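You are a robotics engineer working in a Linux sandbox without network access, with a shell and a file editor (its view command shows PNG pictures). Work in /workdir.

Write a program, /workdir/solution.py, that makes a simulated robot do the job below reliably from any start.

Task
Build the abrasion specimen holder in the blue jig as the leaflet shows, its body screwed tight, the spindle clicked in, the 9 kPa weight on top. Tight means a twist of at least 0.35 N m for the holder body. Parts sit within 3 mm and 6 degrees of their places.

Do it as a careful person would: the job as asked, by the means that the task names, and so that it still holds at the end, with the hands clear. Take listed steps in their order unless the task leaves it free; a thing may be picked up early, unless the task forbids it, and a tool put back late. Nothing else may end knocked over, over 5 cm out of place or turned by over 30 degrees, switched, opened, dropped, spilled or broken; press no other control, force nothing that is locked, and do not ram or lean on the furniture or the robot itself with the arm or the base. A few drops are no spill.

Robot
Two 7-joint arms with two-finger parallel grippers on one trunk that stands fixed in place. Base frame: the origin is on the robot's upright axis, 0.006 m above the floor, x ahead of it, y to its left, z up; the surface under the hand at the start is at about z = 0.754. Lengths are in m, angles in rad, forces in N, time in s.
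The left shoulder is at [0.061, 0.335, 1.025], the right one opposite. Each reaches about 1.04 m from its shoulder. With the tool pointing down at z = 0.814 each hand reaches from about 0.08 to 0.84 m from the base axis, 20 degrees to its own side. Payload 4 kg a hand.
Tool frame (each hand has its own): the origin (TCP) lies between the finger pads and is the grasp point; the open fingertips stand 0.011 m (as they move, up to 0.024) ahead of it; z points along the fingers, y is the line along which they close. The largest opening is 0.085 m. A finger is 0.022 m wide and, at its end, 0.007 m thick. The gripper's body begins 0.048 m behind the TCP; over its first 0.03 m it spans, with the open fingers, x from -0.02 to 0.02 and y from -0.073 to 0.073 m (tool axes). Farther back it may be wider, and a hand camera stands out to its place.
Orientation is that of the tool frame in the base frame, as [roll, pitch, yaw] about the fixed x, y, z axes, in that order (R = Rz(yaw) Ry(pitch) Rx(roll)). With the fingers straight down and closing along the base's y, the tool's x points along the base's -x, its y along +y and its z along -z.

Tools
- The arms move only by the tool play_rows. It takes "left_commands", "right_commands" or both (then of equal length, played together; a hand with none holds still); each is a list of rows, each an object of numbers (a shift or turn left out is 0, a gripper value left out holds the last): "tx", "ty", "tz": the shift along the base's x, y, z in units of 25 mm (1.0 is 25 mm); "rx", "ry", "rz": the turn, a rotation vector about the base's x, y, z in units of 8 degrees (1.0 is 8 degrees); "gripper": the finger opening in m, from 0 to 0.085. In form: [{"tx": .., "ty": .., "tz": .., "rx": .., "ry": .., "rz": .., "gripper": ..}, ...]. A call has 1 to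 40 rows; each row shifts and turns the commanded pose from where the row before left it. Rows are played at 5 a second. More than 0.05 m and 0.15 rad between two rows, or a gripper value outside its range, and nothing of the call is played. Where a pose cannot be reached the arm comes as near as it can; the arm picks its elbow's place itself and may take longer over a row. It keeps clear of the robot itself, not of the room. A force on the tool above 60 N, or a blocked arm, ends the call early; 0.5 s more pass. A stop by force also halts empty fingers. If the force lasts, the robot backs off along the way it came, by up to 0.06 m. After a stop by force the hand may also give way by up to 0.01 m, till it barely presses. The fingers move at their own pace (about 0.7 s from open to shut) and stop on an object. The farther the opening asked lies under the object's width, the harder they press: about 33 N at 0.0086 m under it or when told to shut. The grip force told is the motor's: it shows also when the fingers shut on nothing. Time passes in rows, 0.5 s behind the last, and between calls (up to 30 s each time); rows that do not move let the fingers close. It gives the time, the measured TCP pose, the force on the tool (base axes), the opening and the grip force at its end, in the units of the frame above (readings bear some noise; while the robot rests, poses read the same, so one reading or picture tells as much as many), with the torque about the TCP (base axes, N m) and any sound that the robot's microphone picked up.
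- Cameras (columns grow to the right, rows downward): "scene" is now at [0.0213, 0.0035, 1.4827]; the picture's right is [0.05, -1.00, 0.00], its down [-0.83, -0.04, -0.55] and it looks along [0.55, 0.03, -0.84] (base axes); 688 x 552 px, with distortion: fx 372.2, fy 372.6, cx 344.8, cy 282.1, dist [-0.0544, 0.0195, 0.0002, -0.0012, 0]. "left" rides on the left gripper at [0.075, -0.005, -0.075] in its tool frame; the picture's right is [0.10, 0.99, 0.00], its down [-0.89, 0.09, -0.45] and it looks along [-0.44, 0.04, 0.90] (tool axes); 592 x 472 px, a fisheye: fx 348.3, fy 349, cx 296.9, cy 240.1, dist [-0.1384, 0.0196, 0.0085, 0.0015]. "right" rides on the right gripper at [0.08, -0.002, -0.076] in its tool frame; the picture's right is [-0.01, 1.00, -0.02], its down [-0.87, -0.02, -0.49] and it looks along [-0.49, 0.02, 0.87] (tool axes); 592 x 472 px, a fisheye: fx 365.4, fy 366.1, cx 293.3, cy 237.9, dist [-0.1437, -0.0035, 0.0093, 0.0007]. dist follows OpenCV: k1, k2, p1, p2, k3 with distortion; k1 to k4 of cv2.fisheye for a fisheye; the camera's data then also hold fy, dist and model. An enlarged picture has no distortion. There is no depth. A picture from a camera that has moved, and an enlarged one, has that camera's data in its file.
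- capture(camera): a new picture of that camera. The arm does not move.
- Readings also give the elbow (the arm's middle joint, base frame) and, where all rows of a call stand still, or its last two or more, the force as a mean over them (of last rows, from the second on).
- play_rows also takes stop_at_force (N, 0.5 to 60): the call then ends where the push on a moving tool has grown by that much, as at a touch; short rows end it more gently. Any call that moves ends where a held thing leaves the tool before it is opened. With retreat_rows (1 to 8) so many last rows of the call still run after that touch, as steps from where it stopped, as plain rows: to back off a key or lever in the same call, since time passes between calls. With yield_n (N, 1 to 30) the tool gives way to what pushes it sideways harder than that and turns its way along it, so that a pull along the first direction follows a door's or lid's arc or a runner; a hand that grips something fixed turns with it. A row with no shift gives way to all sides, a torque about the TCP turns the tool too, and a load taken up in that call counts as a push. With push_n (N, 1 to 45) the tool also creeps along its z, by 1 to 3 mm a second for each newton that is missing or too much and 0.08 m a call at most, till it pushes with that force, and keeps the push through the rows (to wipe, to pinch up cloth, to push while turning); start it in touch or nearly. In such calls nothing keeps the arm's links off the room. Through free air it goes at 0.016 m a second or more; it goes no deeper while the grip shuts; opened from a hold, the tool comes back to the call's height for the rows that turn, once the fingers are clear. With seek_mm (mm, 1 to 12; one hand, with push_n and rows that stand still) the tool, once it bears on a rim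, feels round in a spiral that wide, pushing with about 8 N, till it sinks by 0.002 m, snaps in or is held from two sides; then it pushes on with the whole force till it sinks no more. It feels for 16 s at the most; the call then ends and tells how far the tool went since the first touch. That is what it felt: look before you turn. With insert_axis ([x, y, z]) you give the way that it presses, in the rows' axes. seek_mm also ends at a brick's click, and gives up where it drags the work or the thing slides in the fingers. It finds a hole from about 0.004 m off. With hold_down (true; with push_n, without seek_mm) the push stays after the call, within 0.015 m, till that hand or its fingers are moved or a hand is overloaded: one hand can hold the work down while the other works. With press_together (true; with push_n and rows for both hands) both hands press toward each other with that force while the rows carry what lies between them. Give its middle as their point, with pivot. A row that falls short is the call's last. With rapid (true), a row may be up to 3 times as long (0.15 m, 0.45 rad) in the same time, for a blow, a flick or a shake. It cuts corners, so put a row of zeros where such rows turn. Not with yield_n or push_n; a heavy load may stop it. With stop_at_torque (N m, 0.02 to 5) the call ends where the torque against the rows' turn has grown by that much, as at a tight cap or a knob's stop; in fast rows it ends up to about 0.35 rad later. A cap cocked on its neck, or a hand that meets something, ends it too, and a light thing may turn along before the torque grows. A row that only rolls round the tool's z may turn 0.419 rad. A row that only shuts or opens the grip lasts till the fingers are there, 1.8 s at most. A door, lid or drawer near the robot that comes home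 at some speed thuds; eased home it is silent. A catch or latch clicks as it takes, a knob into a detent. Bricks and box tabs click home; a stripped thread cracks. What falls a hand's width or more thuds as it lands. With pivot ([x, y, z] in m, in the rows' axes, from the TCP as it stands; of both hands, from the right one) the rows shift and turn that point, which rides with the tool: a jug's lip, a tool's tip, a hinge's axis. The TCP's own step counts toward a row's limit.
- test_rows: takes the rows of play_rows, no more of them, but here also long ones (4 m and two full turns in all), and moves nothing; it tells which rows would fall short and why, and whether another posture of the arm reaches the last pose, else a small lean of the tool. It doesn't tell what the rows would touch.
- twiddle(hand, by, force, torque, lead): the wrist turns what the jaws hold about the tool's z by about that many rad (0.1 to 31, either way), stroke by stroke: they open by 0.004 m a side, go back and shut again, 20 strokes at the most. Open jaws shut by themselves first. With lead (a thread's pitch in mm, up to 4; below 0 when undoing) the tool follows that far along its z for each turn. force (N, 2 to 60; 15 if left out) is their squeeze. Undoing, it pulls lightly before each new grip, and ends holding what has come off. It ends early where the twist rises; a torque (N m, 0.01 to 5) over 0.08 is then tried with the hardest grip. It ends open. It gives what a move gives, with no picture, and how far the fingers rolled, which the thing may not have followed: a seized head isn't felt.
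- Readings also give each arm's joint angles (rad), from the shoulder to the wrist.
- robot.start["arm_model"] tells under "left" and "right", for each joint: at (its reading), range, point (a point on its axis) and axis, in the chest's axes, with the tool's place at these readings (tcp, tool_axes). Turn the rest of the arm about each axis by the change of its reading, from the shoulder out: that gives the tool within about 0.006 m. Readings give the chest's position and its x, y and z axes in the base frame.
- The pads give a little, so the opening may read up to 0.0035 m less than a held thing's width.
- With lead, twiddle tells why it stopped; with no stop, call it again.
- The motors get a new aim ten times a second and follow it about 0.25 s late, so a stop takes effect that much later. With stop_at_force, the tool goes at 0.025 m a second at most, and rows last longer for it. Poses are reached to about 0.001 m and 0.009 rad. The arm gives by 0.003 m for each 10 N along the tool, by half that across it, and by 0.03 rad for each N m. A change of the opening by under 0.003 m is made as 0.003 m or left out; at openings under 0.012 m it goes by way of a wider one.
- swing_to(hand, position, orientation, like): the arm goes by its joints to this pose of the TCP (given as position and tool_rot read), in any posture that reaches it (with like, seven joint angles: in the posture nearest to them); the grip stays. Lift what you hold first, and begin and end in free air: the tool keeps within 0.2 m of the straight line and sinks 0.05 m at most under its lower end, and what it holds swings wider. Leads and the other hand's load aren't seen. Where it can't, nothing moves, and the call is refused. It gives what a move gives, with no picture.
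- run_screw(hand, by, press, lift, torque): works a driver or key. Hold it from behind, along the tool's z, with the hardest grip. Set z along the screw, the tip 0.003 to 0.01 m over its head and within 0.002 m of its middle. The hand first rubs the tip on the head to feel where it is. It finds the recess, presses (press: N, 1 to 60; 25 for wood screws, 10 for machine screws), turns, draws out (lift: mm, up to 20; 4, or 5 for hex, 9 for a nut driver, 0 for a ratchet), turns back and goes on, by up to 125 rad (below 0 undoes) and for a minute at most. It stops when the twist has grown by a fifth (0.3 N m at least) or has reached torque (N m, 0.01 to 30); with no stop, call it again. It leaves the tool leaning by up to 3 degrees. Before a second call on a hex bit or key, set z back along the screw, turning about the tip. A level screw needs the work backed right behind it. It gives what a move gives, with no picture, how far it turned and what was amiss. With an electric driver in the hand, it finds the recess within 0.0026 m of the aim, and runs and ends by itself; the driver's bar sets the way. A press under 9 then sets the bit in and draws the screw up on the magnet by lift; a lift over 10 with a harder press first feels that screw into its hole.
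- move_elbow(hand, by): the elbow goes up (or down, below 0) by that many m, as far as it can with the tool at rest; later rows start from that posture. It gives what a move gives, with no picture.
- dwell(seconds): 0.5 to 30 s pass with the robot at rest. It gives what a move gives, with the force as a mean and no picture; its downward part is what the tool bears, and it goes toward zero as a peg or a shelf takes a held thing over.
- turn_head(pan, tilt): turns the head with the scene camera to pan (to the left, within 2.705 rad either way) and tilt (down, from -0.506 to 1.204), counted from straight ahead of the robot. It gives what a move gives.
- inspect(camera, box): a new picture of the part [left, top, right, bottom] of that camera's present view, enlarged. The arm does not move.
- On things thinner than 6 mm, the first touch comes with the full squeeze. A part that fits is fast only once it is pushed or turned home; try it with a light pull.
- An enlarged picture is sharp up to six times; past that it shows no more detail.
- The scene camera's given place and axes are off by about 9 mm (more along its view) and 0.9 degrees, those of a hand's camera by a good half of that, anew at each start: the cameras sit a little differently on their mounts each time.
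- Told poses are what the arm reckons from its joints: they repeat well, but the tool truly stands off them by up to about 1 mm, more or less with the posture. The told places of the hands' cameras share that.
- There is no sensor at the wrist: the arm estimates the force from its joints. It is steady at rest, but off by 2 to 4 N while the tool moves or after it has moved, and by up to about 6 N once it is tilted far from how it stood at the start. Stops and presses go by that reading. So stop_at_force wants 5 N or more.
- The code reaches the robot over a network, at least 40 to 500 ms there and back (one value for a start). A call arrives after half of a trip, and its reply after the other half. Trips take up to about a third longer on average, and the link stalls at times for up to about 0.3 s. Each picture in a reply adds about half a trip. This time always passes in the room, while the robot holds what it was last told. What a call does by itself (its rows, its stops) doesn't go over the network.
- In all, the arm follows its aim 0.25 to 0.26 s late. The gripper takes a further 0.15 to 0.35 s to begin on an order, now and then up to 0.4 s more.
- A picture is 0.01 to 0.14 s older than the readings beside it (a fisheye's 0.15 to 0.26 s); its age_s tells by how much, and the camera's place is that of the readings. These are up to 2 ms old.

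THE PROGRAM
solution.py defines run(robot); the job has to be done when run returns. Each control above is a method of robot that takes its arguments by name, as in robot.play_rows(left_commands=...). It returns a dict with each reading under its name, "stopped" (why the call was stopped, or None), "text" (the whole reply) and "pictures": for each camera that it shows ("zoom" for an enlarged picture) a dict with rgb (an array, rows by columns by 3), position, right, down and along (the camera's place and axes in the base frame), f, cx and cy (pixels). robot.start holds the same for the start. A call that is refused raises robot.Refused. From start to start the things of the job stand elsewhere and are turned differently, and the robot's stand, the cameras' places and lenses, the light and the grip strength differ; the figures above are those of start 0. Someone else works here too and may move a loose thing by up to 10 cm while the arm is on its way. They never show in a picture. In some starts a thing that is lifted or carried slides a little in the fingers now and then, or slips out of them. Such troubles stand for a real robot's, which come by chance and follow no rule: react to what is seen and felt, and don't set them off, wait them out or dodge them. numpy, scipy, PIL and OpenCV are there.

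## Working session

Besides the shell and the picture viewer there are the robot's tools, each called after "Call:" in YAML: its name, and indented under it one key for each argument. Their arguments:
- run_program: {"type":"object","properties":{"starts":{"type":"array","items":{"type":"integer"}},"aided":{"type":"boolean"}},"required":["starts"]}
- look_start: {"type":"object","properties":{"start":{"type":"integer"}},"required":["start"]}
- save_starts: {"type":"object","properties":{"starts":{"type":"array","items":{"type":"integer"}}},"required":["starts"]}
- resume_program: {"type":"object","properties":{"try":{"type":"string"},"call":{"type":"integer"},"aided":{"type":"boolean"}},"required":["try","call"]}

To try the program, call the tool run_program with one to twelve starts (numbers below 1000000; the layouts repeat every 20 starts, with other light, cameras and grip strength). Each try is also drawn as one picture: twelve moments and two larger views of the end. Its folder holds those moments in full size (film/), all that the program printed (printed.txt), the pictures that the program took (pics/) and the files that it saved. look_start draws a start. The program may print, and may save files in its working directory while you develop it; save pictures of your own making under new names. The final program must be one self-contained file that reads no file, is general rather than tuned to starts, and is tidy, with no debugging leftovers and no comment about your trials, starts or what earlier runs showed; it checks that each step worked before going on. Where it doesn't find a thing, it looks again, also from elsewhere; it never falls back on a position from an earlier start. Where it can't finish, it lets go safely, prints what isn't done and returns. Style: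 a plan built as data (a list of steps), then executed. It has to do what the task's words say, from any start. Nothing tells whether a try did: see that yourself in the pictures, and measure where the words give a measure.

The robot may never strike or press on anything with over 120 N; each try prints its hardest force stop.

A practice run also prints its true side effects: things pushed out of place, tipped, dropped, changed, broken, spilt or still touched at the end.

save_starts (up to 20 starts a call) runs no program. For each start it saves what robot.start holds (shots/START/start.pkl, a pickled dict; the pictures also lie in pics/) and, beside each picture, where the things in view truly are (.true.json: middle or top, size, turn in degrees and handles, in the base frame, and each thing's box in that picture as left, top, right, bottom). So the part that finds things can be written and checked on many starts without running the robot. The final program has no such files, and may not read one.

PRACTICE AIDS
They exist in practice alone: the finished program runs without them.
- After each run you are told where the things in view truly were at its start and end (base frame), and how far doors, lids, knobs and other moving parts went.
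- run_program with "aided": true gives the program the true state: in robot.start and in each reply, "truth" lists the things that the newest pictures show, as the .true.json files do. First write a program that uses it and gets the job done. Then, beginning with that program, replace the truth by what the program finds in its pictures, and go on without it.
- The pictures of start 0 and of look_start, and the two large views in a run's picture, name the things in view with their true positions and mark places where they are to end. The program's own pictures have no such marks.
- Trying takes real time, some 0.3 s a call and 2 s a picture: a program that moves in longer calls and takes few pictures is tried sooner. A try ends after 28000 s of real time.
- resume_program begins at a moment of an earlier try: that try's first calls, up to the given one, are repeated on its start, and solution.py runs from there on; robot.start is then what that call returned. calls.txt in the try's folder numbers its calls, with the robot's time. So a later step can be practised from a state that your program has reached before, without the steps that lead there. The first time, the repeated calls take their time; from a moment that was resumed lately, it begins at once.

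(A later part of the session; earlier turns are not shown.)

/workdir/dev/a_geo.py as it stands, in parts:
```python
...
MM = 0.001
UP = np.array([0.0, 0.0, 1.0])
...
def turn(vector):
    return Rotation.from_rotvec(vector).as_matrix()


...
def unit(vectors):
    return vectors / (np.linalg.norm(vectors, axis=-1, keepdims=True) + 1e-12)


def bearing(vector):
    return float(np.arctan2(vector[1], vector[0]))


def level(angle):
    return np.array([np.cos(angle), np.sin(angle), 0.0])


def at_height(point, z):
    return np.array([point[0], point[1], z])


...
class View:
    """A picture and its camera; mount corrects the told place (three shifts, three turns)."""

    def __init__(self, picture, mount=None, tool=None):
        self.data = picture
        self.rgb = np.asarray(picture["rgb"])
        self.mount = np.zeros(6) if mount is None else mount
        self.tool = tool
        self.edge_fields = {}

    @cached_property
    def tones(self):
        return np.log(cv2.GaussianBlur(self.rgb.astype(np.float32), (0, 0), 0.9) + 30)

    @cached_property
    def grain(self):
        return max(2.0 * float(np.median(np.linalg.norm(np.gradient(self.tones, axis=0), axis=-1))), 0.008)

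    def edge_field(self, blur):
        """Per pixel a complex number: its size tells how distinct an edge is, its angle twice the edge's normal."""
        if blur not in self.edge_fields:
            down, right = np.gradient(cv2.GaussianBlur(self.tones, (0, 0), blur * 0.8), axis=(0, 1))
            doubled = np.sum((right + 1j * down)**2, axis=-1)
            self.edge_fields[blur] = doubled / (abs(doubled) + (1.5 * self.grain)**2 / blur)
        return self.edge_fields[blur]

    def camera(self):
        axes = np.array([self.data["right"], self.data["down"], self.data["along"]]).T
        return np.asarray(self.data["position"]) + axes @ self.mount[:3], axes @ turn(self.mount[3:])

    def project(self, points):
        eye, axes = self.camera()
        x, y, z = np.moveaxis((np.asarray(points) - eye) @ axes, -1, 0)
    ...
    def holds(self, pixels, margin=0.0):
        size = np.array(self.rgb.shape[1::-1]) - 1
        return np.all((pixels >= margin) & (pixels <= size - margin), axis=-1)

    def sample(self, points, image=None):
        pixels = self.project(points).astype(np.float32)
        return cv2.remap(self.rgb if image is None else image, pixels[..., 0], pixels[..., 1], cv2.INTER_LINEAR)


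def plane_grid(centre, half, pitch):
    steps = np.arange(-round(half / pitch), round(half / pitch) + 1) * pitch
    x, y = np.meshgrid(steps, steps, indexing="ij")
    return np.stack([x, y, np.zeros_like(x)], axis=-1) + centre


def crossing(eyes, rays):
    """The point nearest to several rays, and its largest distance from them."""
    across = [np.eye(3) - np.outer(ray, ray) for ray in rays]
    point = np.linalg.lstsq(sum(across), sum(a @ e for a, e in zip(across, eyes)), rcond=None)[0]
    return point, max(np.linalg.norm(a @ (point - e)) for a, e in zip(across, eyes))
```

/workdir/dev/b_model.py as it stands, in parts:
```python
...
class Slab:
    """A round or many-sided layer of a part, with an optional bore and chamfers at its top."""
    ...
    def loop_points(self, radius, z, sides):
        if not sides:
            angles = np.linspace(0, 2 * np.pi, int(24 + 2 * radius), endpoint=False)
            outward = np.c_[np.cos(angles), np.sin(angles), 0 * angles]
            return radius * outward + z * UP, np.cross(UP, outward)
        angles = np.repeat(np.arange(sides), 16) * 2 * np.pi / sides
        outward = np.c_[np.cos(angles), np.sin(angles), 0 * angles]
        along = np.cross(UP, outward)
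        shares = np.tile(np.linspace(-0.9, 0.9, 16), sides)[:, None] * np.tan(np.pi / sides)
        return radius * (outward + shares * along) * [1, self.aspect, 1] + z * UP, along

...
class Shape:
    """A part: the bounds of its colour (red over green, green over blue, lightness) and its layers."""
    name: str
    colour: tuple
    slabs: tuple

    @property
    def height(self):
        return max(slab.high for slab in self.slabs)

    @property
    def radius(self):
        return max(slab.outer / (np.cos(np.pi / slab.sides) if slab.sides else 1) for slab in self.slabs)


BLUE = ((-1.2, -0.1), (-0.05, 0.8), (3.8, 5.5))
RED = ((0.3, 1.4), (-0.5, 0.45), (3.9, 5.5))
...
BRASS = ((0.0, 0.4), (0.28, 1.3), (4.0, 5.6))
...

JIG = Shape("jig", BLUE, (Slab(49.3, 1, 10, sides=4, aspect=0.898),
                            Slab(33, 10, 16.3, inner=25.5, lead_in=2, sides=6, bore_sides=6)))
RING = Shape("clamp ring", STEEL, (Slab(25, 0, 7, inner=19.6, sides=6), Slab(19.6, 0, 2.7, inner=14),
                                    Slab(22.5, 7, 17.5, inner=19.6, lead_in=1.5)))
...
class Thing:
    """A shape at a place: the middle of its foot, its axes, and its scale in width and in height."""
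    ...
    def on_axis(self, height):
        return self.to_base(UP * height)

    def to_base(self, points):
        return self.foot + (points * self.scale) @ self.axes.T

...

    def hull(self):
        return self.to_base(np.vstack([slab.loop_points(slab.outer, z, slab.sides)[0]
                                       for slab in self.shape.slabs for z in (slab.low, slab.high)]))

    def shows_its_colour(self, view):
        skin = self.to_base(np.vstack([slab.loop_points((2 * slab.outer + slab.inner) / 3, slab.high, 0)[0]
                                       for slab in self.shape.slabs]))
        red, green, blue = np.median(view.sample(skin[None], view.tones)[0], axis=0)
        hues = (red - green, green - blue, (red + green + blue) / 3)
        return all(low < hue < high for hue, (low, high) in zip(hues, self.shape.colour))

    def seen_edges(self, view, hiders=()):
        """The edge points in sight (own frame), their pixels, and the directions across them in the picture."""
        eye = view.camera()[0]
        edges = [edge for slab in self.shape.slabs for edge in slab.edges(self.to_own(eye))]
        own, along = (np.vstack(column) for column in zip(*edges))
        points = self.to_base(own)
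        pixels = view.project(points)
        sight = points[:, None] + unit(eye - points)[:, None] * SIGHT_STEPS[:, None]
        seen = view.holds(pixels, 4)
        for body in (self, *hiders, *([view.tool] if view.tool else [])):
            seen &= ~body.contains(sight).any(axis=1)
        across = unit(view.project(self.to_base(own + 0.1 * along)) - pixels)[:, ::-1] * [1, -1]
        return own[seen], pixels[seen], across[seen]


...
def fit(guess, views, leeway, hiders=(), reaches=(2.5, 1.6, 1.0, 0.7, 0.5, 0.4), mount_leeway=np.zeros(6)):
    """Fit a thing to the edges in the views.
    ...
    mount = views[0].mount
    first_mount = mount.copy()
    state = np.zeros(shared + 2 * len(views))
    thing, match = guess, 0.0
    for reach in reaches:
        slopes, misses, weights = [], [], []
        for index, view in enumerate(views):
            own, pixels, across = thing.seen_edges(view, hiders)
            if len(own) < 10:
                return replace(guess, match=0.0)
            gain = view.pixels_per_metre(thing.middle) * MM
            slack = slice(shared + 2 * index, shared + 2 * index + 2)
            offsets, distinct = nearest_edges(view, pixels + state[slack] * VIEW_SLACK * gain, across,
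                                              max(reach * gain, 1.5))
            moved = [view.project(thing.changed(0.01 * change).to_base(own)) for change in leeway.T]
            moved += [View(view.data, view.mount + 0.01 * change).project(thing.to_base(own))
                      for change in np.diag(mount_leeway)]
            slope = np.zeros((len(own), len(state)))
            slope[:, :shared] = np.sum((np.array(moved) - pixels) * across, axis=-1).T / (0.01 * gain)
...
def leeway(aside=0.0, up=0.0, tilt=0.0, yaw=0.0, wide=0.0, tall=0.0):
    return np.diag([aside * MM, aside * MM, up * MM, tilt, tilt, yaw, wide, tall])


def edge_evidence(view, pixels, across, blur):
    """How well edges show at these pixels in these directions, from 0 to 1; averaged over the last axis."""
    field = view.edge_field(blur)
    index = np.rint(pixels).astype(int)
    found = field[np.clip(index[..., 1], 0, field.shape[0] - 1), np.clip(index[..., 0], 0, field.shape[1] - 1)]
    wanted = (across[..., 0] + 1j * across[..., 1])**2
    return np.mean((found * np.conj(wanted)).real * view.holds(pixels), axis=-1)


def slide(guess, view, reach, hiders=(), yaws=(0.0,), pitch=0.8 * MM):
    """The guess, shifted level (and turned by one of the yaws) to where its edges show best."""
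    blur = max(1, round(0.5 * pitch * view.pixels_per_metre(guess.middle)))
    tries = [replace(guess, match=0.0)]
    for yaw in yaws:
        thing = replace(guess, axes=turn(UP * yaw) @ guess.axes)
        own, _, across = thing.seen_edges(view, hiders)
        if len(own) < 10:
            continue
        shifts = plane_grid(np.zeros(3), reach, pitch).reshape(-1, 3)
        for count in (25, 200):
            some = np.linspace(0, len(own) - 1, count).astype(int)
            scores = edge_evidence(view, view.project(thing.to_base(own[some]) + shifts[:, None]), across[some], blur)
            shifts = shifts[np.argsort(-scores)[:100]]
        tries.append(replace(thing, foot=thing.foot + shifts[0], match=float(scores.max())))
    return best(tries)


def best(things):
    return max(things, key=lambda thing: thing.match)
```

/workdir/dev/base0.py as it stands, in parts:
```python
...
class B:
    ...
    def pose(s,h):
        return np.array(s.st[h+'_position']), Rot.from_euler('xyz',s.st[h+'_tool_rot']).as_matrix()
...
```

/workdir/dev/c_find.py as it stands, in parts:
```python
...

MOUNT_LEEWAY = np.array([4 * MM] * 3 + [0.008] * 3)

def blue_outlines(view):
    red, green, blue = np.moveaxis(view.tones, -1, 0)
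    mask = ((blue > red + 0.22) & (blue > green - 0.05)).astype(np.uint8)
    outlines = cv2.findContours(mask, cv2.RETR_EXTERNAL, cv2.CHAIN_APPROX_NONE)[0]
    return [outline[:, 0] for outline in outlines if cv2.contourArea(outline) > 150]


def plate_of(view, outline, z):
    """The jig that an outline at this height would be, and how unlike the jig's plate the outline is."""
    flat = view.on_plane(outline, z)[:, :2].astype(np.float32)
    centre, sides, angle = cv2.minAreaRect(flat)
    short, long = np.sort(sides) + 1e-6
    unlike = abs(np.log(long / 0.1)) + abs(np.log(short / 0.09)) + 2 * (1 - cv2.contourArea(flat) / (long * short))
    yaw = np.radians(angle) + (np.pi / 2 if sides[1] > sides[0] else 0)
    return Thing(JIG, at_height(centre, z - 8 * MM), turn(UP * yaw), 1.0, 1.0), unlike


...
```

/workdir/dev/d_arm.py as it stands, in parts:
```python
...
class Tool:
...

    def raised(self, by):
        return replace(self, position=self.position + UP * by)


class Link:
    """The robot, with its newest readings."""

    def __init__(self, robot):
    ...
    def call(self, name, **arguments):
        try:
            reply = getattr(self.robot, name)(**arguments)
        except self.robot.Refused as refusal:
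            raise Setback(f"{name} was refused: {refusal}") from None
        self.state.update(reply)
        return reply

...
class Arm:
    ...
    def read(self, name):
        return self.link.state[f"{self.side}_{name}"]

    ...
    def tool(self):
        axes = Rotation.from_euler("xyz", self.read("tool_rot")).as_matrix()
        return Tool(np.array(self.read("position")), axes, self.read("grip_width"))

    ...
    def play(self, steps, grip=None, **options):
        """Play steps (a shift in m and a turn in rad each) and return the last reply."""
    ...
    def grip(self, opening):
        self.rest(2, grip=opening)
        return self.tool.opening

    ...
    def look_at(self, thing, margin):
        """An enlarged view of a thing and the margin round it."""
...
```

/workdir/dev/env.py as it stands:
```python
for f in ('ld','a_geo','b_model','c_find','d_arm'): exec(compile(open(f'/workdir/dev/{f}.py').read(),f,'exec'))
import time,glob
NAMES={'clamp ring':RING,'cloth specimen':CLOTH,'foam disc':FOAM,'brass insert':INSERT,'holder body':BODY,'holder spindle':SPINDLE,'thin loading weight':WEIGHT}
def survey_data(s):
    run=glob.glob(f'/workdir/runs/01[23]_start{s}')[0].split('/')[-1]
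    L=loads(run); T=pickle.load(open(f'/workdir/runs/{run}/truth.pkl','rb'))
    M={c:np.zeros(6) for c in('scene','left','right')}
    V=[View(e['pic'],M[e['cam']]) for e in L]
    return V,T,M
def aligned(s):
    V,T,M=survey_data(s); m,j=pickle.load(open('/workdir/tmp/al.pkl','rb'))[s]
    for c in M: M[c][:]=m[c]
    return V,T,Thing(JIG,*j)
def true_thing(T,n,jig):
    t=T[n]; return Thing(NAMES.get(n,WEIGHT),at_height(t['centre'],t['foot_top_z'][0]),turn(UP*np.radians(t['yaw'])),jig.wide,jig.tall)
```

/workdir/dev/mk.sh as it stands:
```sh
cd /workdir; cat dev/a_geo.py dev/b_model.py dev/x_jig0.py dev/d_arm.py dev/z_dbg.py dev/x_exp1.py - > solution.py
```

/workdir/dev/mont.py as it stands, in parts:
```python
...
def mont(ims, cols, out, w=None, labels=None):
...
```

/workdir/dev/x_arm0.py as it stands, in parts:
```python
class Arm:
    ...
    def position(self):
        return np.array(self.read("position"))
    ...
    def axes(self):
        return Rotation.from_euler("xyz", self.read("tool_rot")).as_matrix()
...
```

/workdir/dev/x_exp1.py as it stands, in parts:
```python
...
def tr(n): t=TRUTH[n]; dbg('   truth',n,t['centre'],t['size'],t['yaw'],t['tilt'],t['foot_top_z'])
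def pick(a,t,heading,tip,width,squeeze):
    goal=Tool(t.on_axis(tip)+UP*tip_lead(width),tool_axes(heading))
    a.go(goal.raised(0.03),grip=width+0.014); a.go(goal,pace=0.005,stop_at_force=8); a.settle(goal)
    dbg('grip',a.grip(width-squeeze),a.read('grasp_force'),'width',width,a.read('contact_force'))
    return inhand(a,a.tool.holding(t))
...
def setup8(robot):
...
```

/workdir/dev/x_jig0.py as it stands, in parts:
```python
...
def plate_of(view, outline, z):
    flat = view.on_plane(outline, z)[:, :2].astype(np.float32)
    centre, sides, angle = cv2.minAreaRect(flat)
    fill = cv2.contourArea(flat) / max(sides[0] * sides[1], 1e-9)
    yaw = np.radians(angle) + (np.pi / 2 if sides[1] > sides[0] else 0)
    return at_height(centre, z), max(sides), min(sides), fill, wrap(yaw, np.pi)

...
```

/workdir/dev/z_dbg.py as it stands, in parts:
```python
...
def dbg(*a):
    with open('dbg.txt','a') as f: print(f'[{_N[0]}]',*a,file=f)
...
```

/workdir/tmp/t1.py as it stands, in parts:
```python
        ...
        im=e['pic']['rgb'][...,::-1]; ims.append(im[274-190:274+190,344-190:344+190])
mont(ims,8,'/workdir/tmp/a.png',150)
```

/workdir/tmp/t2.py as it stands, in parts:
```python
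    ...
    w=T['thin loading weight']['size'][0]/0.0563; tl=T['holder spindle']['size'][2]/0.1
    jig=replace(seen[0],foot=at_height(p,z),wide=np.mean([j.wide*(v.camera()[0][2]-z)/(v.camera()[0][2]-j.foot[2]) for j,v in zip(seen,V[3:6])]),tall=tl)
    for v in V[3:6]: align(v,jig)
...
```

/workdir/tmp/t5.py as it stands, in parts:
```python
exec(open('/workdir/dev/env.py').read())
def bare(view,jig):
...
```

```bash
cd /workdir && sh dev/mk.sh <<'EOF'
def run(robot):
    link,A,a,j=setup8(robot)
    ring=Thing(RING,j.on_axis(10)+[0,0.0006,0],j.axes,j.wide,j.tall)
    n='holder body'; w=0.056*j.wide
    def st(tag): dbg(tag,'t=%.1f'%link.state['t'],a.tool.position,'hd %.2f'%bearing(a.tool.axes[:,0]),a.tool.opening,a.read('grasp_force'),a.read('contact_force'),a.read('ft_torque'))
    def roll(by,pace,drop=0,**k):
        c=int(np.ceil(abs(by)/pace)); return a.play([np.r_[0,0,-drop/c,0,0,by/c]]*c+[np.zeros(6)],**k)
    def mean():
        for _ in range(2): link.call('dwell',seconds=0.5); st('  dwell')
    st('start'); p=a.tool.position.copy(); az=bearing(p-a.shoulder)
    for i in range(10):
        a.grip(w+0.008)
        roll(az+0.2-bearing(a.tool.axes[:,0]),0.41,0.0005*(i>0))
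        a.grip(w-0.003)
        r=roll(-3.2,0.35,stop_at_torque=0.5); st('turned')
        if r['stopped']: break
    mean()
    a.look_at(ring,0.03); tr(n); tr('clamp ring')
    for tq in (0.7,0.7,1.2,2.5):
        a.grip(w+0.008); roll(az+0.2-bearing(a.tool.axes[:,0]),0.41)
        a.grip(w-0.01); st('gripped')
        r=roll(-0.6,0.03,stop_at_torque=tq); st('turned %g'%tq); mean()
        a.look_at(ring,0.03); tr(n); tr('clamp ring')
EOF
```

```text
(no output)
```

Call:
resume_program:
  try: "009_start8"
  call: 172
  aided: true

```text
start 8: the program ran to its end; ended at 355 s after 62 calls; force stops 0; side effects: wh body is still touched; picture: runs/014_start8/film.png
truly, at the start (base frame, m): clamp ring middle [0.503, -0.249, 0.801], turned 51.0 degrees; cloth specimen middle [0.481, 0.074, 0.816], turned -133.0 degrees; foam disc middle [0.524, 0.12, 0.817], turned -133.0 degrees; brass insert middle [0.275, -0.328, 0.805], turned -91.0 degrees; thin loading weight middle [0.385, -0.227, 0.802], turned 133.0 degrees; holder body middle [0.34, 0.044, 0.811], turned 18.0 degrees; holder spindle middle [0.448, 0.038, 0.857], turned -133.0 degrees; disc stand middle [0.489, 0.082, 0.807], turned -133.0 degrees; lab bottle middle [0.438, -0.436, 0.866], turned 33.0 degrees; thick loading weight middle [0.355, -0.356, 0.807], turned -132.0 degrees; label middle [0.52, 0.395, 0.87], turned -99.0 degrees; label feeder middle [0.564, 0.388, 0.831], turned -99.0 degrees; leaflet middle [0.762, -0.114, 0.93], turned -109.0 degrees
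truly, at the end (base frame, m): clamp ring middle [0.47, -0.125, 0.81], turned 18.0 degrees; thin loading weight middle [0.385, -0.227, 0.802], turned 133.0 degrees; holder body middle [0.47, -0.125, 0.83], turned 134.0 degrees; holder spindle middle [0.448, 0.038, 0.857], turned -133.0 degrees; disc stand middle [0.489, 0.082, 0.807], turned -133.0 degrees; thick loading weight middle [0.355, -0.356, 0.807], turned -132.0 degrees; leaflet middle [0.762, -0.114, 0.93], turned -109.0 degrees; lab bottle middle [0.438, -0.436, 0.866], turned 33.0 degrees; label middle [0.52, 0.395, 0.87], turned -99.0 degrees; label feeder middle [0.564, 0.388, 0.831], turned -99.0 degrees; blue mailer right front ear middle [0.449, 0.618, 0.794], turned to -0.0 degrees (shut 90.0, open 0.0); blue mailer right inner wall middle [0.558, 0.582, 0.794], turned to 0.0 degrees (shut 90.0, open 0.0); blue mailer right wall top middle [0.544, 0.613, 0.794], turned to 0.0 degrees (shut 90.0, open 0.0); blue mailer right outer wall middle [0.53, 0.644, 0.794], turned to -0.0 degrees (shut 90.0, open 0.0); blue mailer front wall middle [0.399, 0.725, 0.794], turned to 0.0 degrees (shut 90.0, open 0.0)
truly, parts that move: blue mailer right front ear turns from 90 (shut) to 0 (open) degrees: -0 at the start, -0 to -0 on the way, -0 at the end; blue mailer right inner wall turns from 90 (shut) to 0 (open) degrees: 0 at the start, 0 to 0 on the way, 0 at the end; blue mailer right wall top turns from 90 (shut) to 0 (open) degrees: 0 at the start, 0 to 0 on the way, 0 at the end; blue mailer right outer wall turns from 90 (shut) to 0 (open) degrees: -0 at the start, -0 to -0 on the way, -0 at the end; blue mailer front wall turns from 90 (shut) to 0 (open) degrees: 0 at the start, 0 to 0 on the way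, 0 at the end
```

```bash
cd /workdir && cat $(ls -d runs/*_start8 | tail -1)/dbg.txt | cut -c1-220
```

```text
[1] start t=240.7 [ 0.4704 -0.1248  0.8398] hd 2.00 0.0548 30.0 [-0.9, 0.0, 0.0] [-0.24, 0.02, 0.06]
[5] turned t=249.4 [ 0.4701 -0.125   0.8394] hd -2.54 0.0548 19.1 [-0.2, -2.6, -0.2] [-0.24, -0.14, -0.02]
[9] turned t=258.5 [ 0.4702 -0.1246  0.8389] hd -2.54 0.0544 19.1 [-0.7, -2.9, -0.7] [-0.07, -0.01, -0.14]
[13] turned t=267.5 [ 0.4704 -0.1248  0.8384] hd -2.54 0.054 18.9 [-0.9, -3.9, -0.6] [0.1, -0.25, 0.07]
[17] turned t=276.2 [ 0.47   -0.1248  0.8375] hd -2.54 0.0536 19.0 [-1.1, -2.8, -1.0] [-0.26, -0.14, -0.03]
[21] turned t=284.8 [ 0.4705 -0.1248  0.8362] hd -2.53 0.0536 18.3 [-1.8, -2.8, 0.0] [0.09, -0.3, -0.04]
[25] turned t=293.7 [ 0.4704 -0.1251  0.8363] hd -2.54 0.054 18.3 [-1.1, -2.4, -0.1] [-0.15, 0.05, 0.09]
[29] t=302 play_rows {'stop_at_torque': 0.5} STOP ['stopped in row 9 (right hand): the torque grew by the amount asked']
[29] turned t=302.4 [ 0.4705 -0.1249  0.8349] hd -1.85 0.0532 19.4 [-0.9, 0.5, 0.0] [-0.05, -0.05, -0.14]
[30]   dwell t=303.5 [ 0.4705 -0.1249  0.8349] hd -1.85 0.0532 19.1 [-0.8, 0.2, 0.0] [-0.04, -0.07, -0.15]
[31]   dwell t=304.6 [ 0.4705 -0.1249  0.8349] hd -1.85 0.0532 19.1 [-0.8, 0.2, 0.0] [-0.04, -0.07, -0.14]
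[32]    truth holder body [0.47, -0.125, 0.83] [0.055, 0.053, 0.038] 177.0 0 [0.812, 0.849]
[32]    truth clamp ring [0.47, -0.125, 0.81] [0.049, 0.056, 0.017] 23.0 0 [0.802, 0.819]
[35] gripped t=310.4 [ 0.4707 -0.1251  0.8353] hd 0.67 0.0544 29.3 [-1.1, 0.3, -1.2] [-0.05, -0.18, 0.05]
[36] t=318 play_rows {'stop_at_torque': 0.7} STOP ['stopped in row 21 (right hand): the torque grew by the amount asked']
[36] turned 0.7 t=317.7 [ 0.4703 -0.1254  0.8354] hd 0.09 0.0532 32.4 [-0.3, 0.0, -0.9] [-0.16, 0.01, 0.18]
[37]   dwell t=318.8 [ 0.4703 -0.1254  0.8354] hd 0.09 0.0532 32.6 [-0.2, 0.2, -1.0] [-0.16, 0.01, 0.16]
[38]   dwell t=319.9 [ 0.4703 -0.1254  0.8354] hd 0.09 0.0532 32.1 [-0.2, 0.3, -0.9] [-0.16, 0.0, 0.17]
[39]    truth holder body [0.47, -0.125, 0.83] [0.055, 0.053, 0.038] 160.0 0 [0.812, 0.849]
[39]    truth clamp ring [0.47, -0.125, 0.81] [0.049, 0.056, 0.017] 18.0 0 [0.802, 0.819]
[42] gripped t=324.3 [ 0.4701 -0.1252  0.8354] hd 0.67 0.0544 29.0 [-0.7, -0.1, -0.2] [-0.08, -0.17, -0.08]
[43] t=327 play_rows {'stop_at_torque': 0.7} STOP ['stopped in row 7 (right hand): the torque grew by the amount asked']
[43] turned 0.7 t=326.9 [ 0.47   -0.1252  0.8355] hd 0.51 0.0532 26.8 [-0.4, 0.4, -0.5] [-0.09, -0.17, -0.12]
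[44]   dwell t=328.0 [ 0.47   -0.1252  0.8355] hd 0.51 0.0532 26.9 [-0.6, 0.2, -0.5] [-0.07, -0.16, -0.15]
[45]   dwell t=329.1 [ 0.47   -0.1252  0.8355] hd 0.51 0.0532 26.9 [-0.7, 0.2, -0.6] [-0.07, -0.17, -0.14]
[46]    truth holder body [0.47, -0.125, 0.83] [0.055, 0.053, 0.038] 158.0 0 [0.812, 0.849]
[46]    truth clamp ring [0.47, -0.125, 0.81] [0.049, 0.056, 0.017] 19.0 0 [0.802, 0.819]
[49] gripped t=333.1 [ 0.4703 -0.1255  0.8358] hd 0.67 0.0544 28.9 [1.1, 0.6, 0.1] [-0.23, 0.14, -0.08]
[50] turned 1.2 t=340.4 [ 0.47   -0.1254  0.8358] hd 0.09 0.054 27.3 [0.1, -1.0, -0.5] [0.07, 0.08, 0.6]
[51]   dwell t=341.5 [ 0.47   -0.1254  0.8358] hd 0.09 0.054 27.4 [-0.2, -0.8, -0.4] [0.07, 0.07, 0.47]
[52]   dwell t=342.6 [ 0.47   -0.1254  0.8358] hd 0.08 0.054 27.3 [-0.2, -0.7, -0.5] [0.07, 0.07, 0.37]
[53]    truth holder body [0.47, -0.125, 0.83] [0.055, 0.053, 0.038] 136.0 0 [0.811, 0.849]
[53]    truth clamp ring [0.47, -0.125, 0.81] [0.049, 0.056, 0.017] 18.0 0 [0.802, 0.819]
[56] gripped t=346.9 [ 0.4704 -0.1251  0.8359] hd 0.67 0.054 31.2 [0.2, 1.1, 0.1] [-0.14, -0.16, -0.1]
[57] turned 2.5 t=352.1 [ 0.471  -0.1252  0.8358] hd 0.10 0.0532 28.8 [0.0, 0.9, -0.7] [-0.21, -0.33, 0.78]
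[58]   dwell t=353.2 [ 0.471  -0.1252  0.8358] hd 0.09 0.0532 28.3 [1.3, 0.9, -0.8] [-0.19, -0.32, 0.69]
[59]   dwell t=354.3 [ 0.471  -0.1252  0.8358] hd 0.09 0.0532 28.2 [1.1, 1.0, -0.9] [-0.2, -0.33, 0.55]
[60]    truth holder body [0.47, -0.125, 0.83] [0.055, 0.053, 0.038] 134.0 0 [0.811, 0.849]
[60]    truth clamp ring [0.47, -0.125, 0.81] [0.049, 0.056, 0.017] 18.0 0 [0.802, 0.819]
```

```bash
cd /workdir
cat > tmp/t6.py <<'EOF'
exec(open('/workdir/dev/env.py').read())
for s in range(20,30):
    V,T,jig=aligned(s); line=''
    for n,v in zip(list(NAMES)+['thick loading weight'],V[12:]):
        if n in('cloth specimen','foam disc'): continue
        g=true_thing(T,n,jig)
        if 'spindle' in n or 'weight' in n: g=replace(g,tall=g.tall*1.03)
        else: g=replace(g,tall=1.0)
        f=fit(slide(g,v,0.02),[v],leeway(2,0,0,0.1,0.01,0.05),reaches=(2.5,1.6,1,0.7,0.5))
        line+=' | %s %.2f %+.3f %+.3f'%(n.split()[-1][:4],f.match,f.wide/jig.wide-1,f.tall/jig.tall-1)
        if 'weight' in n:
            r=best([fit(slide(replace(g,tall=t),v,0.02),[v],leeway(2,0,0,0.1,0.06,0.1),reaches=(2.5,1.6,1,0.7,0.5)) for t in (1.35,1.55)])
            line+=' rival %.2f %.2f'%(r.match,r.tall)
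    print(s,'%.3f'%jig.tall,line)
EOF
python tmp/t6.py
```

```text
20 1.040  | ring 0.78 +0.006 -0.035 | inse 0.54 +0.001 -0.025 | body 0.71 -0.000 -0.006 | spin 0.64 -0.014 +0.026 | weig 0.80 +0.002 +0.044 rival 0.67 1.33 | weig 0.69 -0.004 +0.029 rival 0.74 1.50
21 1.050  | ring 0.79 +0.009 -0.042 | inse 0.63 +0.007 -0.047 | body 0.76 +0.001 -0.024 | spin 0.58 -0.010 +0.019 | weig 0.80 +0.002 +0.052 rival 0.75 1.33 | weig 0.65 +0.022 +0.048 rival 0.78 1.39
22 1.080  | ring 0.82 +0.007 -0.047 | inse 0.60 +0.002 -0.080 | body 0.68 +0.008 -0.023 | spin 0.56 -0.003 +0.013 | weig 0.78 +0.004 +0.037 rival 0.72 1.36 | weig 0.21 -0.004 +0.025 rival 0.31 1.57
23 0.980  | ring 0.78 +0.006 -0.053 | inse 0.62 +0.011 +0.033 | body 0.72 -0.001 -0.020 | spin 0.62 -0.011 +0.020 | weig 0.82 +0.011 +0.016 rival 0.74 1.32 | weig 0.59 +0.027 +0.056 rival 0.76 1.57
24 1.020  | ring 0.80 +0.007 -0.028 | inse 0.67 +0.007 -0.042 | body 0.76 +0.000 -0.009 | spin 0.64 -0.013 +0.027 | weig 0.78 +0.006 -0.009 rival 0.66 1.33 | weig 0.30 +0.002 +0.030 rival 0.42 1.53
25 0.940  | ring 0.76 +0.002 -0.045 | inse 0.64 +0.012 +0.066 | body 0.77 -0.003 -0.016 | spin 0.62 -0.008 +0.018 | weig 0.82 +0.001 +0.051 rival 0.70 1.36 | weig 0.54 +0.038 +0.061 rival 0.77 1.45
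26 0.940  | ring 0.86 +0.006 -0.023 | inse 0.64 +0.008 +0.016 | body 0.74 +0.000 +0.004 | spin 0.56 -0.011 +0.010 | weig 0.83 +0.003 +0.028 rival 0.75 1.34 | weig 0.28 +0.009 +0.028 rival 0.72 1.32
27 0.950  | ring 0.80 +0.008 -0.032 | inse 0.59 +0.009 +0.054 | body 0.74 +0.002 -0.026 | spin 0.63 -0.009 +0.018 | weig 0.75 +0.004 +0.046 rival 0.64 1.27 | weig 0.29 -0.006 +0.031 rival 0.69 1.39
28 0.970  | ring 0.67 +0.009 -0.021 | inse 0.62 +0.010 -0.015 | body 0.80 +0.001 -0.025 | spin 0.67 -0.008 +0.020 | weig 0.82 +0.008 -0.006 rival 0.73 1.34 | weig 0.25 -0.001 +0.050 rival 0.30 1.36
29 0.910  | ring 0.78 +0.007 -0.039 | inse 0.57 +0.007 +0.063 | body 0.77 +0.001 -0.017 | spin 0.60 -0.009 +0.015 | weig 0.78 -0.001 +0.036 rival 0.70 1.35 | weig 0.31 -0.009 +0.037 rival 0.78 1.40
```

```bash
cd /workdir && python - <<'EOF'
s=open('dev/a_geo.py').read()
a=s.index('    def sample(self'); b=s.index('def plane_grid')
s=s[:a]+'''    def pick(self, image, pixels):
        """The values of a picture-sized array at the pixels; zero outside it."""
        inside = self.holds(pixels)
        index = np.rint(pixels * inside[..., None]).astype(int)
        values = image[index[..., 1], index[..., 0]]
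        values[~inside] = 0
        return values

    def sample(self, image, points):
        return self.pick(image, self.project(points))


'''+s[b:]
s=s.replace('''        self.edge_fields = {}
''','''        self.edge_fields = {}
        self.masks = {}
''')
s=s.replace('''    @cached_property
    def grain(self):''','''    @cached_property
    def hues(self):
        """Per pixel: red over green, green over blue, and lightness."""
        red, green, blue = np.moveaxis(cv2.blur(self.tones, (3, 3)), -1, 0)
        return np.dstack([red - green, green - blue, (red + green + blue) / 3])

    def mask(self, colour):
        """Where the hues lie within the colour's bounds."""
        if colour not in self.masks:
            low, high = np.transpose(colour)
            self.masks[colour] = np.all((self.hues > low) & (self.hues < high), axis=-1)
        return self.masks[colour]

    @cached_property
    def grain(self):''')
s=s.replace('''def at_height(point, z):''','''def circle(count):
    return np.array([level(angle) for angle in np.arange(count) * 2 * np.pi / count])


def at_height(point, z):''')
open('dev/a_geo.py','w').write(s)

s=open('dev/b_model.py').read()
a=s.index('    def shows_its_colour'); b=s.index('    def seen_edges')
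s=s[:a]+'''    def skin(self):
        """Some points on the top face of each layer."""
        return self.to_base(np.vstack([circle(5) * (2 * slab.outer + slab.inner) / 3 + UP * slab.high
                                       for slab in self.shape.slabs]))

'''+s[b:]
s=s.replace('''    """A part: the bounds of its colour (red over green, green over blue, lightness) and its layers."""
''','''    """A part's name, the bounds of its hues (see View.hues) and its layers."""
''')
s=s.replace('''(Slab(49.3, 1, 10, sides=4, aspect=0.898),
                            Slab(33, 10, 16.3, inner=25.5''','''(Slab(49.3, -9, 0, sides=4, aspect=0.898),
                          Slab(33, 0, 6.3, inner=25.5''')
s=s.replace('''            angles = np.linspace(0, 2 * np.pi, int(24 + 2 * radius), endpoint=False)
            outward = np.c_[np.cos(angles), np.sin(angles), 0 * angles]
''','''            outward = circle(int(24 + 2 * radius))
''')
s=s.replace('''        angles = np.repeat(np.arange(sides), 16) * 2 * np.pi / sides
        outward = np.c_[np.cos(angles), np.sin(angles), 0 * angles]
''','''        outward = np.repeat(circle(sides), 16, axis=0)
''')
s=s.replace('''    def hull(self):''','''    def raised(self, by):
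        return replace(self, foot=self.foot + UP * by)

    def turned(self, by, about):
        return replace(self, foot=about + turn(by) @ (self.foot - about), axes=turn(by) @ self.axes)

    def hull(self):''')
a=s.index('    field = view.edge_field(blur)'); b=s.index('def slide')
s=s[:a]+'''    wanted = (across[..., 0] + 1j * across[..., 1])**2
    return np.mean((view.pick(view.edge_field(blur), pixels) * np.conj(wanted)).real, axis=-1)


'''+s[b:]
s=s.replace('''        for count in (25, 200):
''','''        coloured = view.sample(view.mask(guess.shape.colour), thing.skin() + shifts[:, None])
        shifts = shifts[coloured.mean(axis=1) > 0.35]
        if len(own) < 10 or not len(shifts):
            continue
        for count in (25, 200):
''').replace('''        if len(own) < 10:
            continue
        shifts = plane''','''        shifts = plane''').replace("to where its edges show best","to where its colour and edges show best")
open('dev/b_model.py','w').write(s)

s=open('dev/c_find.py').read()
s=s.replace('at_height(centre, z - 8 * MM)','at_height(centre, z)')
s=s.replace('''    red, green, blue = np.moveaxis(view.tones, -1, 0)
    mask = ((blue > red + 0.22) & (blue > green - 0.05)).astype(np.uint8)
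    outlines = cv2.findContours(mask, cv2''','''    blue = view.mask(BLUE) & (view.hues[..., 0] + view.hues[..., 1] < -0.22)
    outlines = cv2.findContours(blue.astype(np.uint8), cv2''')
s+='''def candidates(pose, views, spots):
    """Where round the spots a thing in this pose might be, with how well it shows there."""
    found = []
    for spot in spots:
        guess = replace(pose, foot=pose.foot + at_height(spot - pose.middle, 0))
        view = min(views, key=lambda v: abs(v.project(guess.middle) / v.rgb.shape[1::-1] - 0.5).max())
        found.append(slide(guess, view, 0.05, pitch=1.5 * MM))
    return found


def open_yaws(thing):
    """The turns about the upright that are worth trying for a roughly known thing."""
    if thing.tilt > 0.5:
        return np.linspace(-0.15, 0.15, 5)
    return np.arange(6) * np.pi / 18 if thing.shape.slabs[0].sides else (0.0,)


def locate(guess, views, hiders):
    """The thing near the guess, at whatever height two views from different places agree on."""
    seen = [best(slide(guess.raised(rise), view, 0.03, hiders, open_yaws(guess), 1.2 * MM)
                 for rise in np.linspace(-0.024, 0.024, 7)) for view in views]
    eyes = [view.camera()[0] for view in views]
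    middle, miss = crossing(eyes, [unit(thing.middle - eye) for thing, eye in zip(seen, eyes)])
    if miss > 4 * MM:
        return replace(guess, match=0.0)
    thing = replace(seen[-1], foot=seen[-1].foot + middle - seen[-1].middle)
    return fit(thing, views, leeway(aside=3, up=3, tilt=0.05, yaw=0.1, wide=0.01, tall=0.04), hiders)


# ---------------------------------------------------------------- what stands in the way

def bare_table(view, jig):
    """The pixels that show nothing but the table top, whose hues are learnt round the jig."""
    around = np.vstack([jig.foot + radius * circle(48) for radius in (0.08, 0.11, 0.14)])
    table = np.median(view.sample(view.hues, around), axis=0)
    odd = np.any((view.hues < table - [0.07, 0.07, 0.6]) | (view.hues > table + [0.07, 0.12, 0.25]), axis=-1)
    light = view.tones.mean(axis=-1)
    detail = abs(light - cv2.GaussianBlur(light, (0, 0), 2.0))
    if not odd.all():
        odd |= detail > max(5 * np.median(detail[~odd]), 0.006)
    patches, _ = ndimage.label(ndimage.binary_dilation(odd, iterations=2), np.ones((3, 3)))
    things = (patches > 0) & (np.bincount(patches.ravel()) > 90)[patches]
    patches, _ = ndimage.label(~ndimage.binary_dilation(things, iterations=3))
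    sizes = np.bincount(patches.ravel(), (patches > 0).ravel())
    return ndimage.binary_dilation((sizes > 0.25 * sizes.max())[patches], iterations=3)


class Clutter:
    """A map of how high things may stand on the table: space through which bare table shows is free."""
    PITCH, HALF, TALLEST = 0.006, 0.72, 0.3

    def __init__(self, views, jig, table):
        self.table = table
        self.cells = plane_grid(at_height(WORK_CENTRE, table), self.HALF, self.PITCH)
        masks = [bare_table(view, jig) for view in views]

        def hidden(points):
            return ~np.any([view.sample(mask, points) for view, mask in zip(views, masks)], axis=0)

        self.bare = ~hidden(self.cells)
        inland = ndimage.binary_erosion(self.footprint(self.cells[self.bare]), iterations=5)
        standing = ndimage.binary_dilation(inland & ~self.bare, iterations=6)
        self.heights = np.where(standing & ~self.bare, table + 0.02, table)
        for z in table + np.arange(0.02, self.TALLEST, 0.01):
            standing[standing] = hidden(self.cells[standing] + UP * (z - table))
            self.heights[standing] = z + 0.01

    def index(self, points):
        steps = np.rint((points[..., :2] - self.cells[0, 0, :2]) / self.PITCH).astype(int)
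        return tuple(np.moveaxis(np.clip(steps, 0, len(self.cells) - 1), -1, 0))

    def footprint(self, points):
        area = np.zeros(self.cells.shape[:2], np.uint8)
        if len(points):
            cv2.fillConvexPoly(area, cv2.convexHull(np.stack(self.index(points)[::-1], axis=-1).astype(np.int32)), 1)
        return area > 0

    def account_for(self, things):
        """Put the true heights of known things in place of what their outlines alone suggest."""
        known = np.any([self.footprint(thing.hull()) for thing in things], axis=0)
        near = ndimage.distance_transform_edt(~known) * self.PITCH < 0.033
        self.heights[near] = np.minimum(self.heights[near], self.table + 0.02)
        for thing in things:
            self.add(thing)

    def add(self, thing):
        area = self.footprint(thing.hull())
        self.heights[area] = np.maximum(self.heights[area], thing.hull()[:, 2].max())
        self.widened = {}

    def depth(self, points, margin):
        """How deep points are in the clutter, when that is widened by the margin."""
        if margin not in self.widened:
            size = 2 * round(margin / self.PITCH) + 1
            self.widened[margin] = cv2.dilate(self.heights, cv2.getStructuringElement(cv2.MORPH_ELLIPSE, (size, size)))
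        return self.widened[margin][self.index(points)] - points[..., 2]

    def in_the_open(self, spot):
        """Whether bare table shows on most sides of a spot, as it does not round a picture on the leaflet."""
        around = spot + circle(16)[:, None] * np.arange(0.02, 0.13, self.PITCH)[:, None]
        return self.bare[self.index(around)].any(axis=1).mean() > 0.45

    def free_spot(self, near):
        room = np.minimum(ndimage.distance_transform_edt(self.bare) * self.PITCH, 0.07)
        merit = 20 * room - np.linalg.norm(self.cells - near, axis=-1)
        return self.cells[np.unravel_index(merit.argmax(), merit.shape)]


'''
s=s.replace('''MOUNT_LEEWAY =''','''WORK_CENTRE = np.array([0.52, 0.0, 0.0])
MOUNT_LEEWAY =''')
s=s.replace('''        self.bare = ~hidden(self.cells)
''','''        self.widened = {}
        self.bare = ~hidden(self.cells)
''')
open('dev/c_find.py','w').write(s)
s=open('dev/b_model.py').read()
s=s.replace('BLUE = ((-1.2, -0.1), (-0.05, 0.8), (3.8, 5.5))','BLUE = ((-1.4, -0.04), (-1.0, 0.05), (3.5, 5.7))')
open('dev/b_model.py','w').write(s)
EOF
sed -i 's/jig=replace(seen\[0\],foot=at_height(p,z),/z+=0.01*tl; jig=replace(seen[0],foot=at_height(p,z),/' tmp/t2.py; python tmp/t2.py | sed 's/np.float64//g' | grep dz
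cat > tmp/t5.py <<'EOF'
exec(open('/workdir/dev/env.py').read())
ims=[]
for s in range(20,30):
    V,T,jig=aligned(s); t0=time.time()
    c=Clutter(V[:3],jig,jig.foot[2]-0.01)
    th=[slide(true_thing(T,n,jig),v,0.02) for n,v in zip(NAMES,V[12:])]
    c.account_for([jig]+th); print(s,'%.1f'%(time.time()-t0),[int(c.in_the_open(t.foot)) for t in th])
    h=((c.heights-c.table)/0.3*255).clip(0,255).astype(np.uint8)
    im=cv2.applyColorMap(h,cv2.COLORMAP_TURBO); im[(h==0)&~c.bare]=90
    for t in th: i=c.index(t.foot); im[i]=255
    for n,t in T.items():
        if 'size' in t and t['size'][2]>0.06 and n not in NAMES: i=c.index(np.array(t['centre'])); cv2.circle(im,(int(i[1]),int(i[0])),int(min(t['size'][:2])/0.012),(255,0,255))
    ims.append(im[200:45:-1,220:20:-1])
mont(ims,4,'/workdir/tmp/a.png',400,list(range(20,30)))
EOF
python tmp/t5.py
```

```text
20 3 dz 11.4 miss 6.4 [(0.72, (1.073), 1.743), (0.46, (1.072), 1.717), (0.45, (1.062), 1.741)] 0.1 0.8
21 6 dz 13.2 miss 5.0 [(0.84, (0.976), 1.393), (0.56, (0.984), 1.386), (0.71, (0.975), 1.393)] 0.1 0.7
22 4 dz 1.8 miss 11.2 [(0.67, (1.007), 1.39), (0.51, (1.049), 1.359), (0.61, (1.067), 1.395)] 0.1 0.8
23 5 dz 3.0 miss 12.2 [(0.75, (1.03), 1.581), (0.66, (1.076), 1.583), (0.67, (1.099), 1.579)] 0.1 0.8
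24 3 dz 4.9 miss 10.8 [(0.75, (1.071), 1.686), (0.54, (1.062), 1.675), (0.62, (1.051), 1.672)] 0.1 0.8
25 3 dz 7.3 miss 13.0 [(0.82, (0.954), 1.449), (0.69, (0.967), 1.467), (0.75, (0.971), 1.471)] 0.1 0.7
26 3 dz 10.7 miss 9.1 [(0.88, (0.934), 1.698), (0.83, (0.946), 1.69), (0.73, (0.959), 1.702)] 0.1 0.7
27 3 dz 12.8 miss 8.8 [(0.84, (1.004), 1.716), (0.5, (0.909), 1.715), (0.75, (0.968), 1.724)] 0.1 0.8
28 3 dz 7.6 miss 11.8 [(0.81, (0.982), 1.403), (0.59, (1.006), 1.416), (0.47, (1.057), 1.422)] 0.1 0.7
29 3 dz 5.1 miss 9.6 [(0.88, (1.031), 1.516), (0.74, (1.074), 1.54), (0.48, (0.986), 1.541)] 0.1 0.7
20 0.5 [1, 1, 1, 1, 1, 1, 1]
21 0.5 [1, 1, 1, 1, 1, 1, 1]
22 0.4 [1, 1, 1, 1, 1, 1, 1]
23 0.4 [1, 1, 1, 1, 1, 1, 1]
24 0.5 [1, 1, 1, 1, 1, 1, 1]
25 0.5 [1, 1, 1, 1, 1, 1, 1]
26 0.4 [1, 1, 1, 1, 1, 1, 1]
27 0.5 [1, 1, 1, 1, 1, 1, 1]
28 0.5 [1, 1, 1, 1, 1, 1, 1]
29 0.5 [1, 1, 1, 1, 1, 1, 1]
```

View /workdir/tmp/a.png

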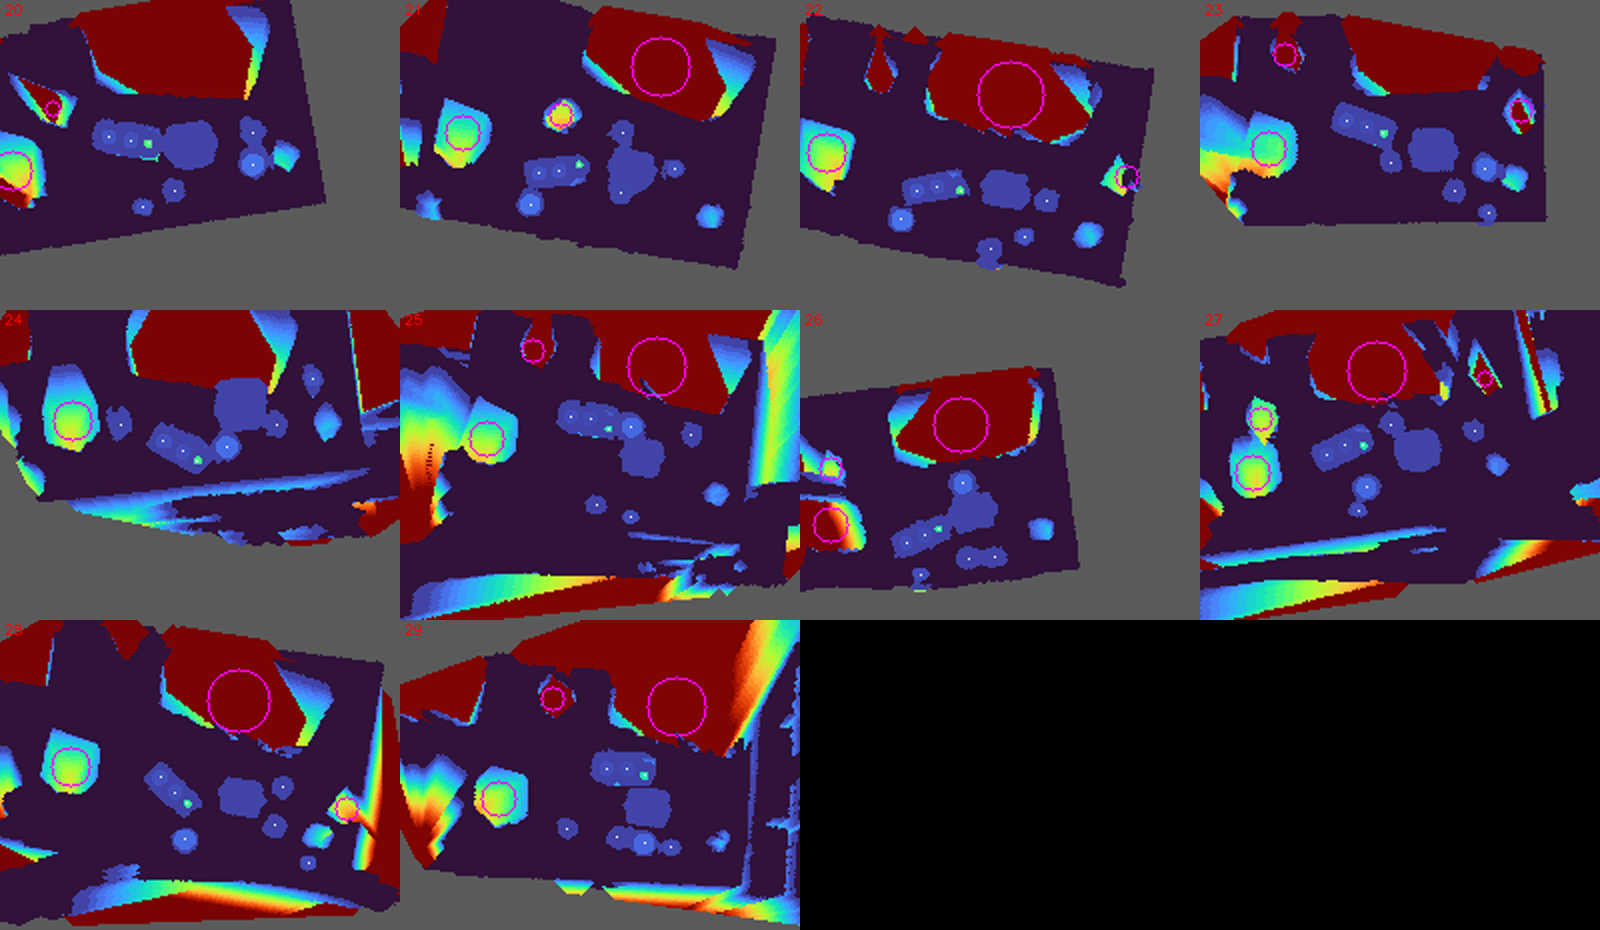

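```bash
cd /workdir && python - <<'EOF'
s=open('dev/c_find.py').read()
s=s.replace('''    sizes = np.bincount(patches.ravel(), (patches > 0).ravel())
    return ndimage.binary_dilation((sizes > 0.25 * sizes.max())[patches], iterations=3)
''','''    beside_jig = np.bincount(view.sample(patches, around), minlength=patches.max() + 1) > 8
    return ndimage.binary_dilation((patches > 0) & beside_jig[patches], iterations=3)
''')
open('dev/c_find.py','w').write(s)
EOF
cat > tmp/t7.py <<'EOF'
exec(open('/workdir/dev/env.py').read())
D=[aligned(s) for s in range(20,30)]
def score(n,sh,k):
    r=[]
    for V,T,jig in D:
        g=replace(true_thing(T,n,jig),shape=sh); v=V[12+k]
        f=fit(slide(g,v,0.02),[v],leeway(2,0,0,0.1,0.01,0.03),reaches=(2.5,1.6,1,0.7,0.5)); r.append((f.match,f.wide/jig.wide,f.tall/jig.tall))
    return np.mean(r,axis=0),np.std(r,axis=0)[2]
for r,b in((6.3,0.8),(6.7,1.2),(7,1.5),(7,1),(7,2)):
    print(r,b,score('brass insert',Shape('i',BRASS,(Slab(18.3,0,3),Slab(r,3,26,bevel=b))),3))
for k,n in enumerate(NAMES): print(n,score(n,NAMES[n],k))
EOF
python tmp/t7.py
```

```text
6.3 0.8 (array([0.6212, 1.0113, 0.9895]), np.float64(0.019357922347193895))
6.7 1.2 (array([0.7437, 1.0148, 0.967 ]), np.float64(0.00976293610161452))
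7 1.5 (array([0.7318, 1.0063, 0.9629]), np.float64(0.00873776198190072))
7 1 (array([0.705 , 1.004 , 0.9664]), np.float64(0.010903571950590843))
7 2 (array([0.6883, 1.0034, 0.9848]), np.float64(0.006346912133615157))
clamp ring (array([0.7871, 1.0062, 0.9666]), np.float64(0.010644003779604878))
cloth specimen (array([0.8375, 0.9976, 0.9973]), np.float64(0.0012287265233691003))
foam disc (array([0.9185, 0.9971, 0.9969]), np.float64(0.001559496889189765))
brass insert (array([0.6212, 1.0113, 0.9895]), np.float64(0.019357922347193895))
holder body (array([0.7472, 1.0007, 0.9857]), np.float64(0.009950446396088948))
holder spindle (array([0.621 , 0.9913, 0.9934]), np.float64(0.00793752487012031))
thin loading weight (array([0.7946, 1.0074, 1.0037]), np.float64(0.010815448943430457))
```

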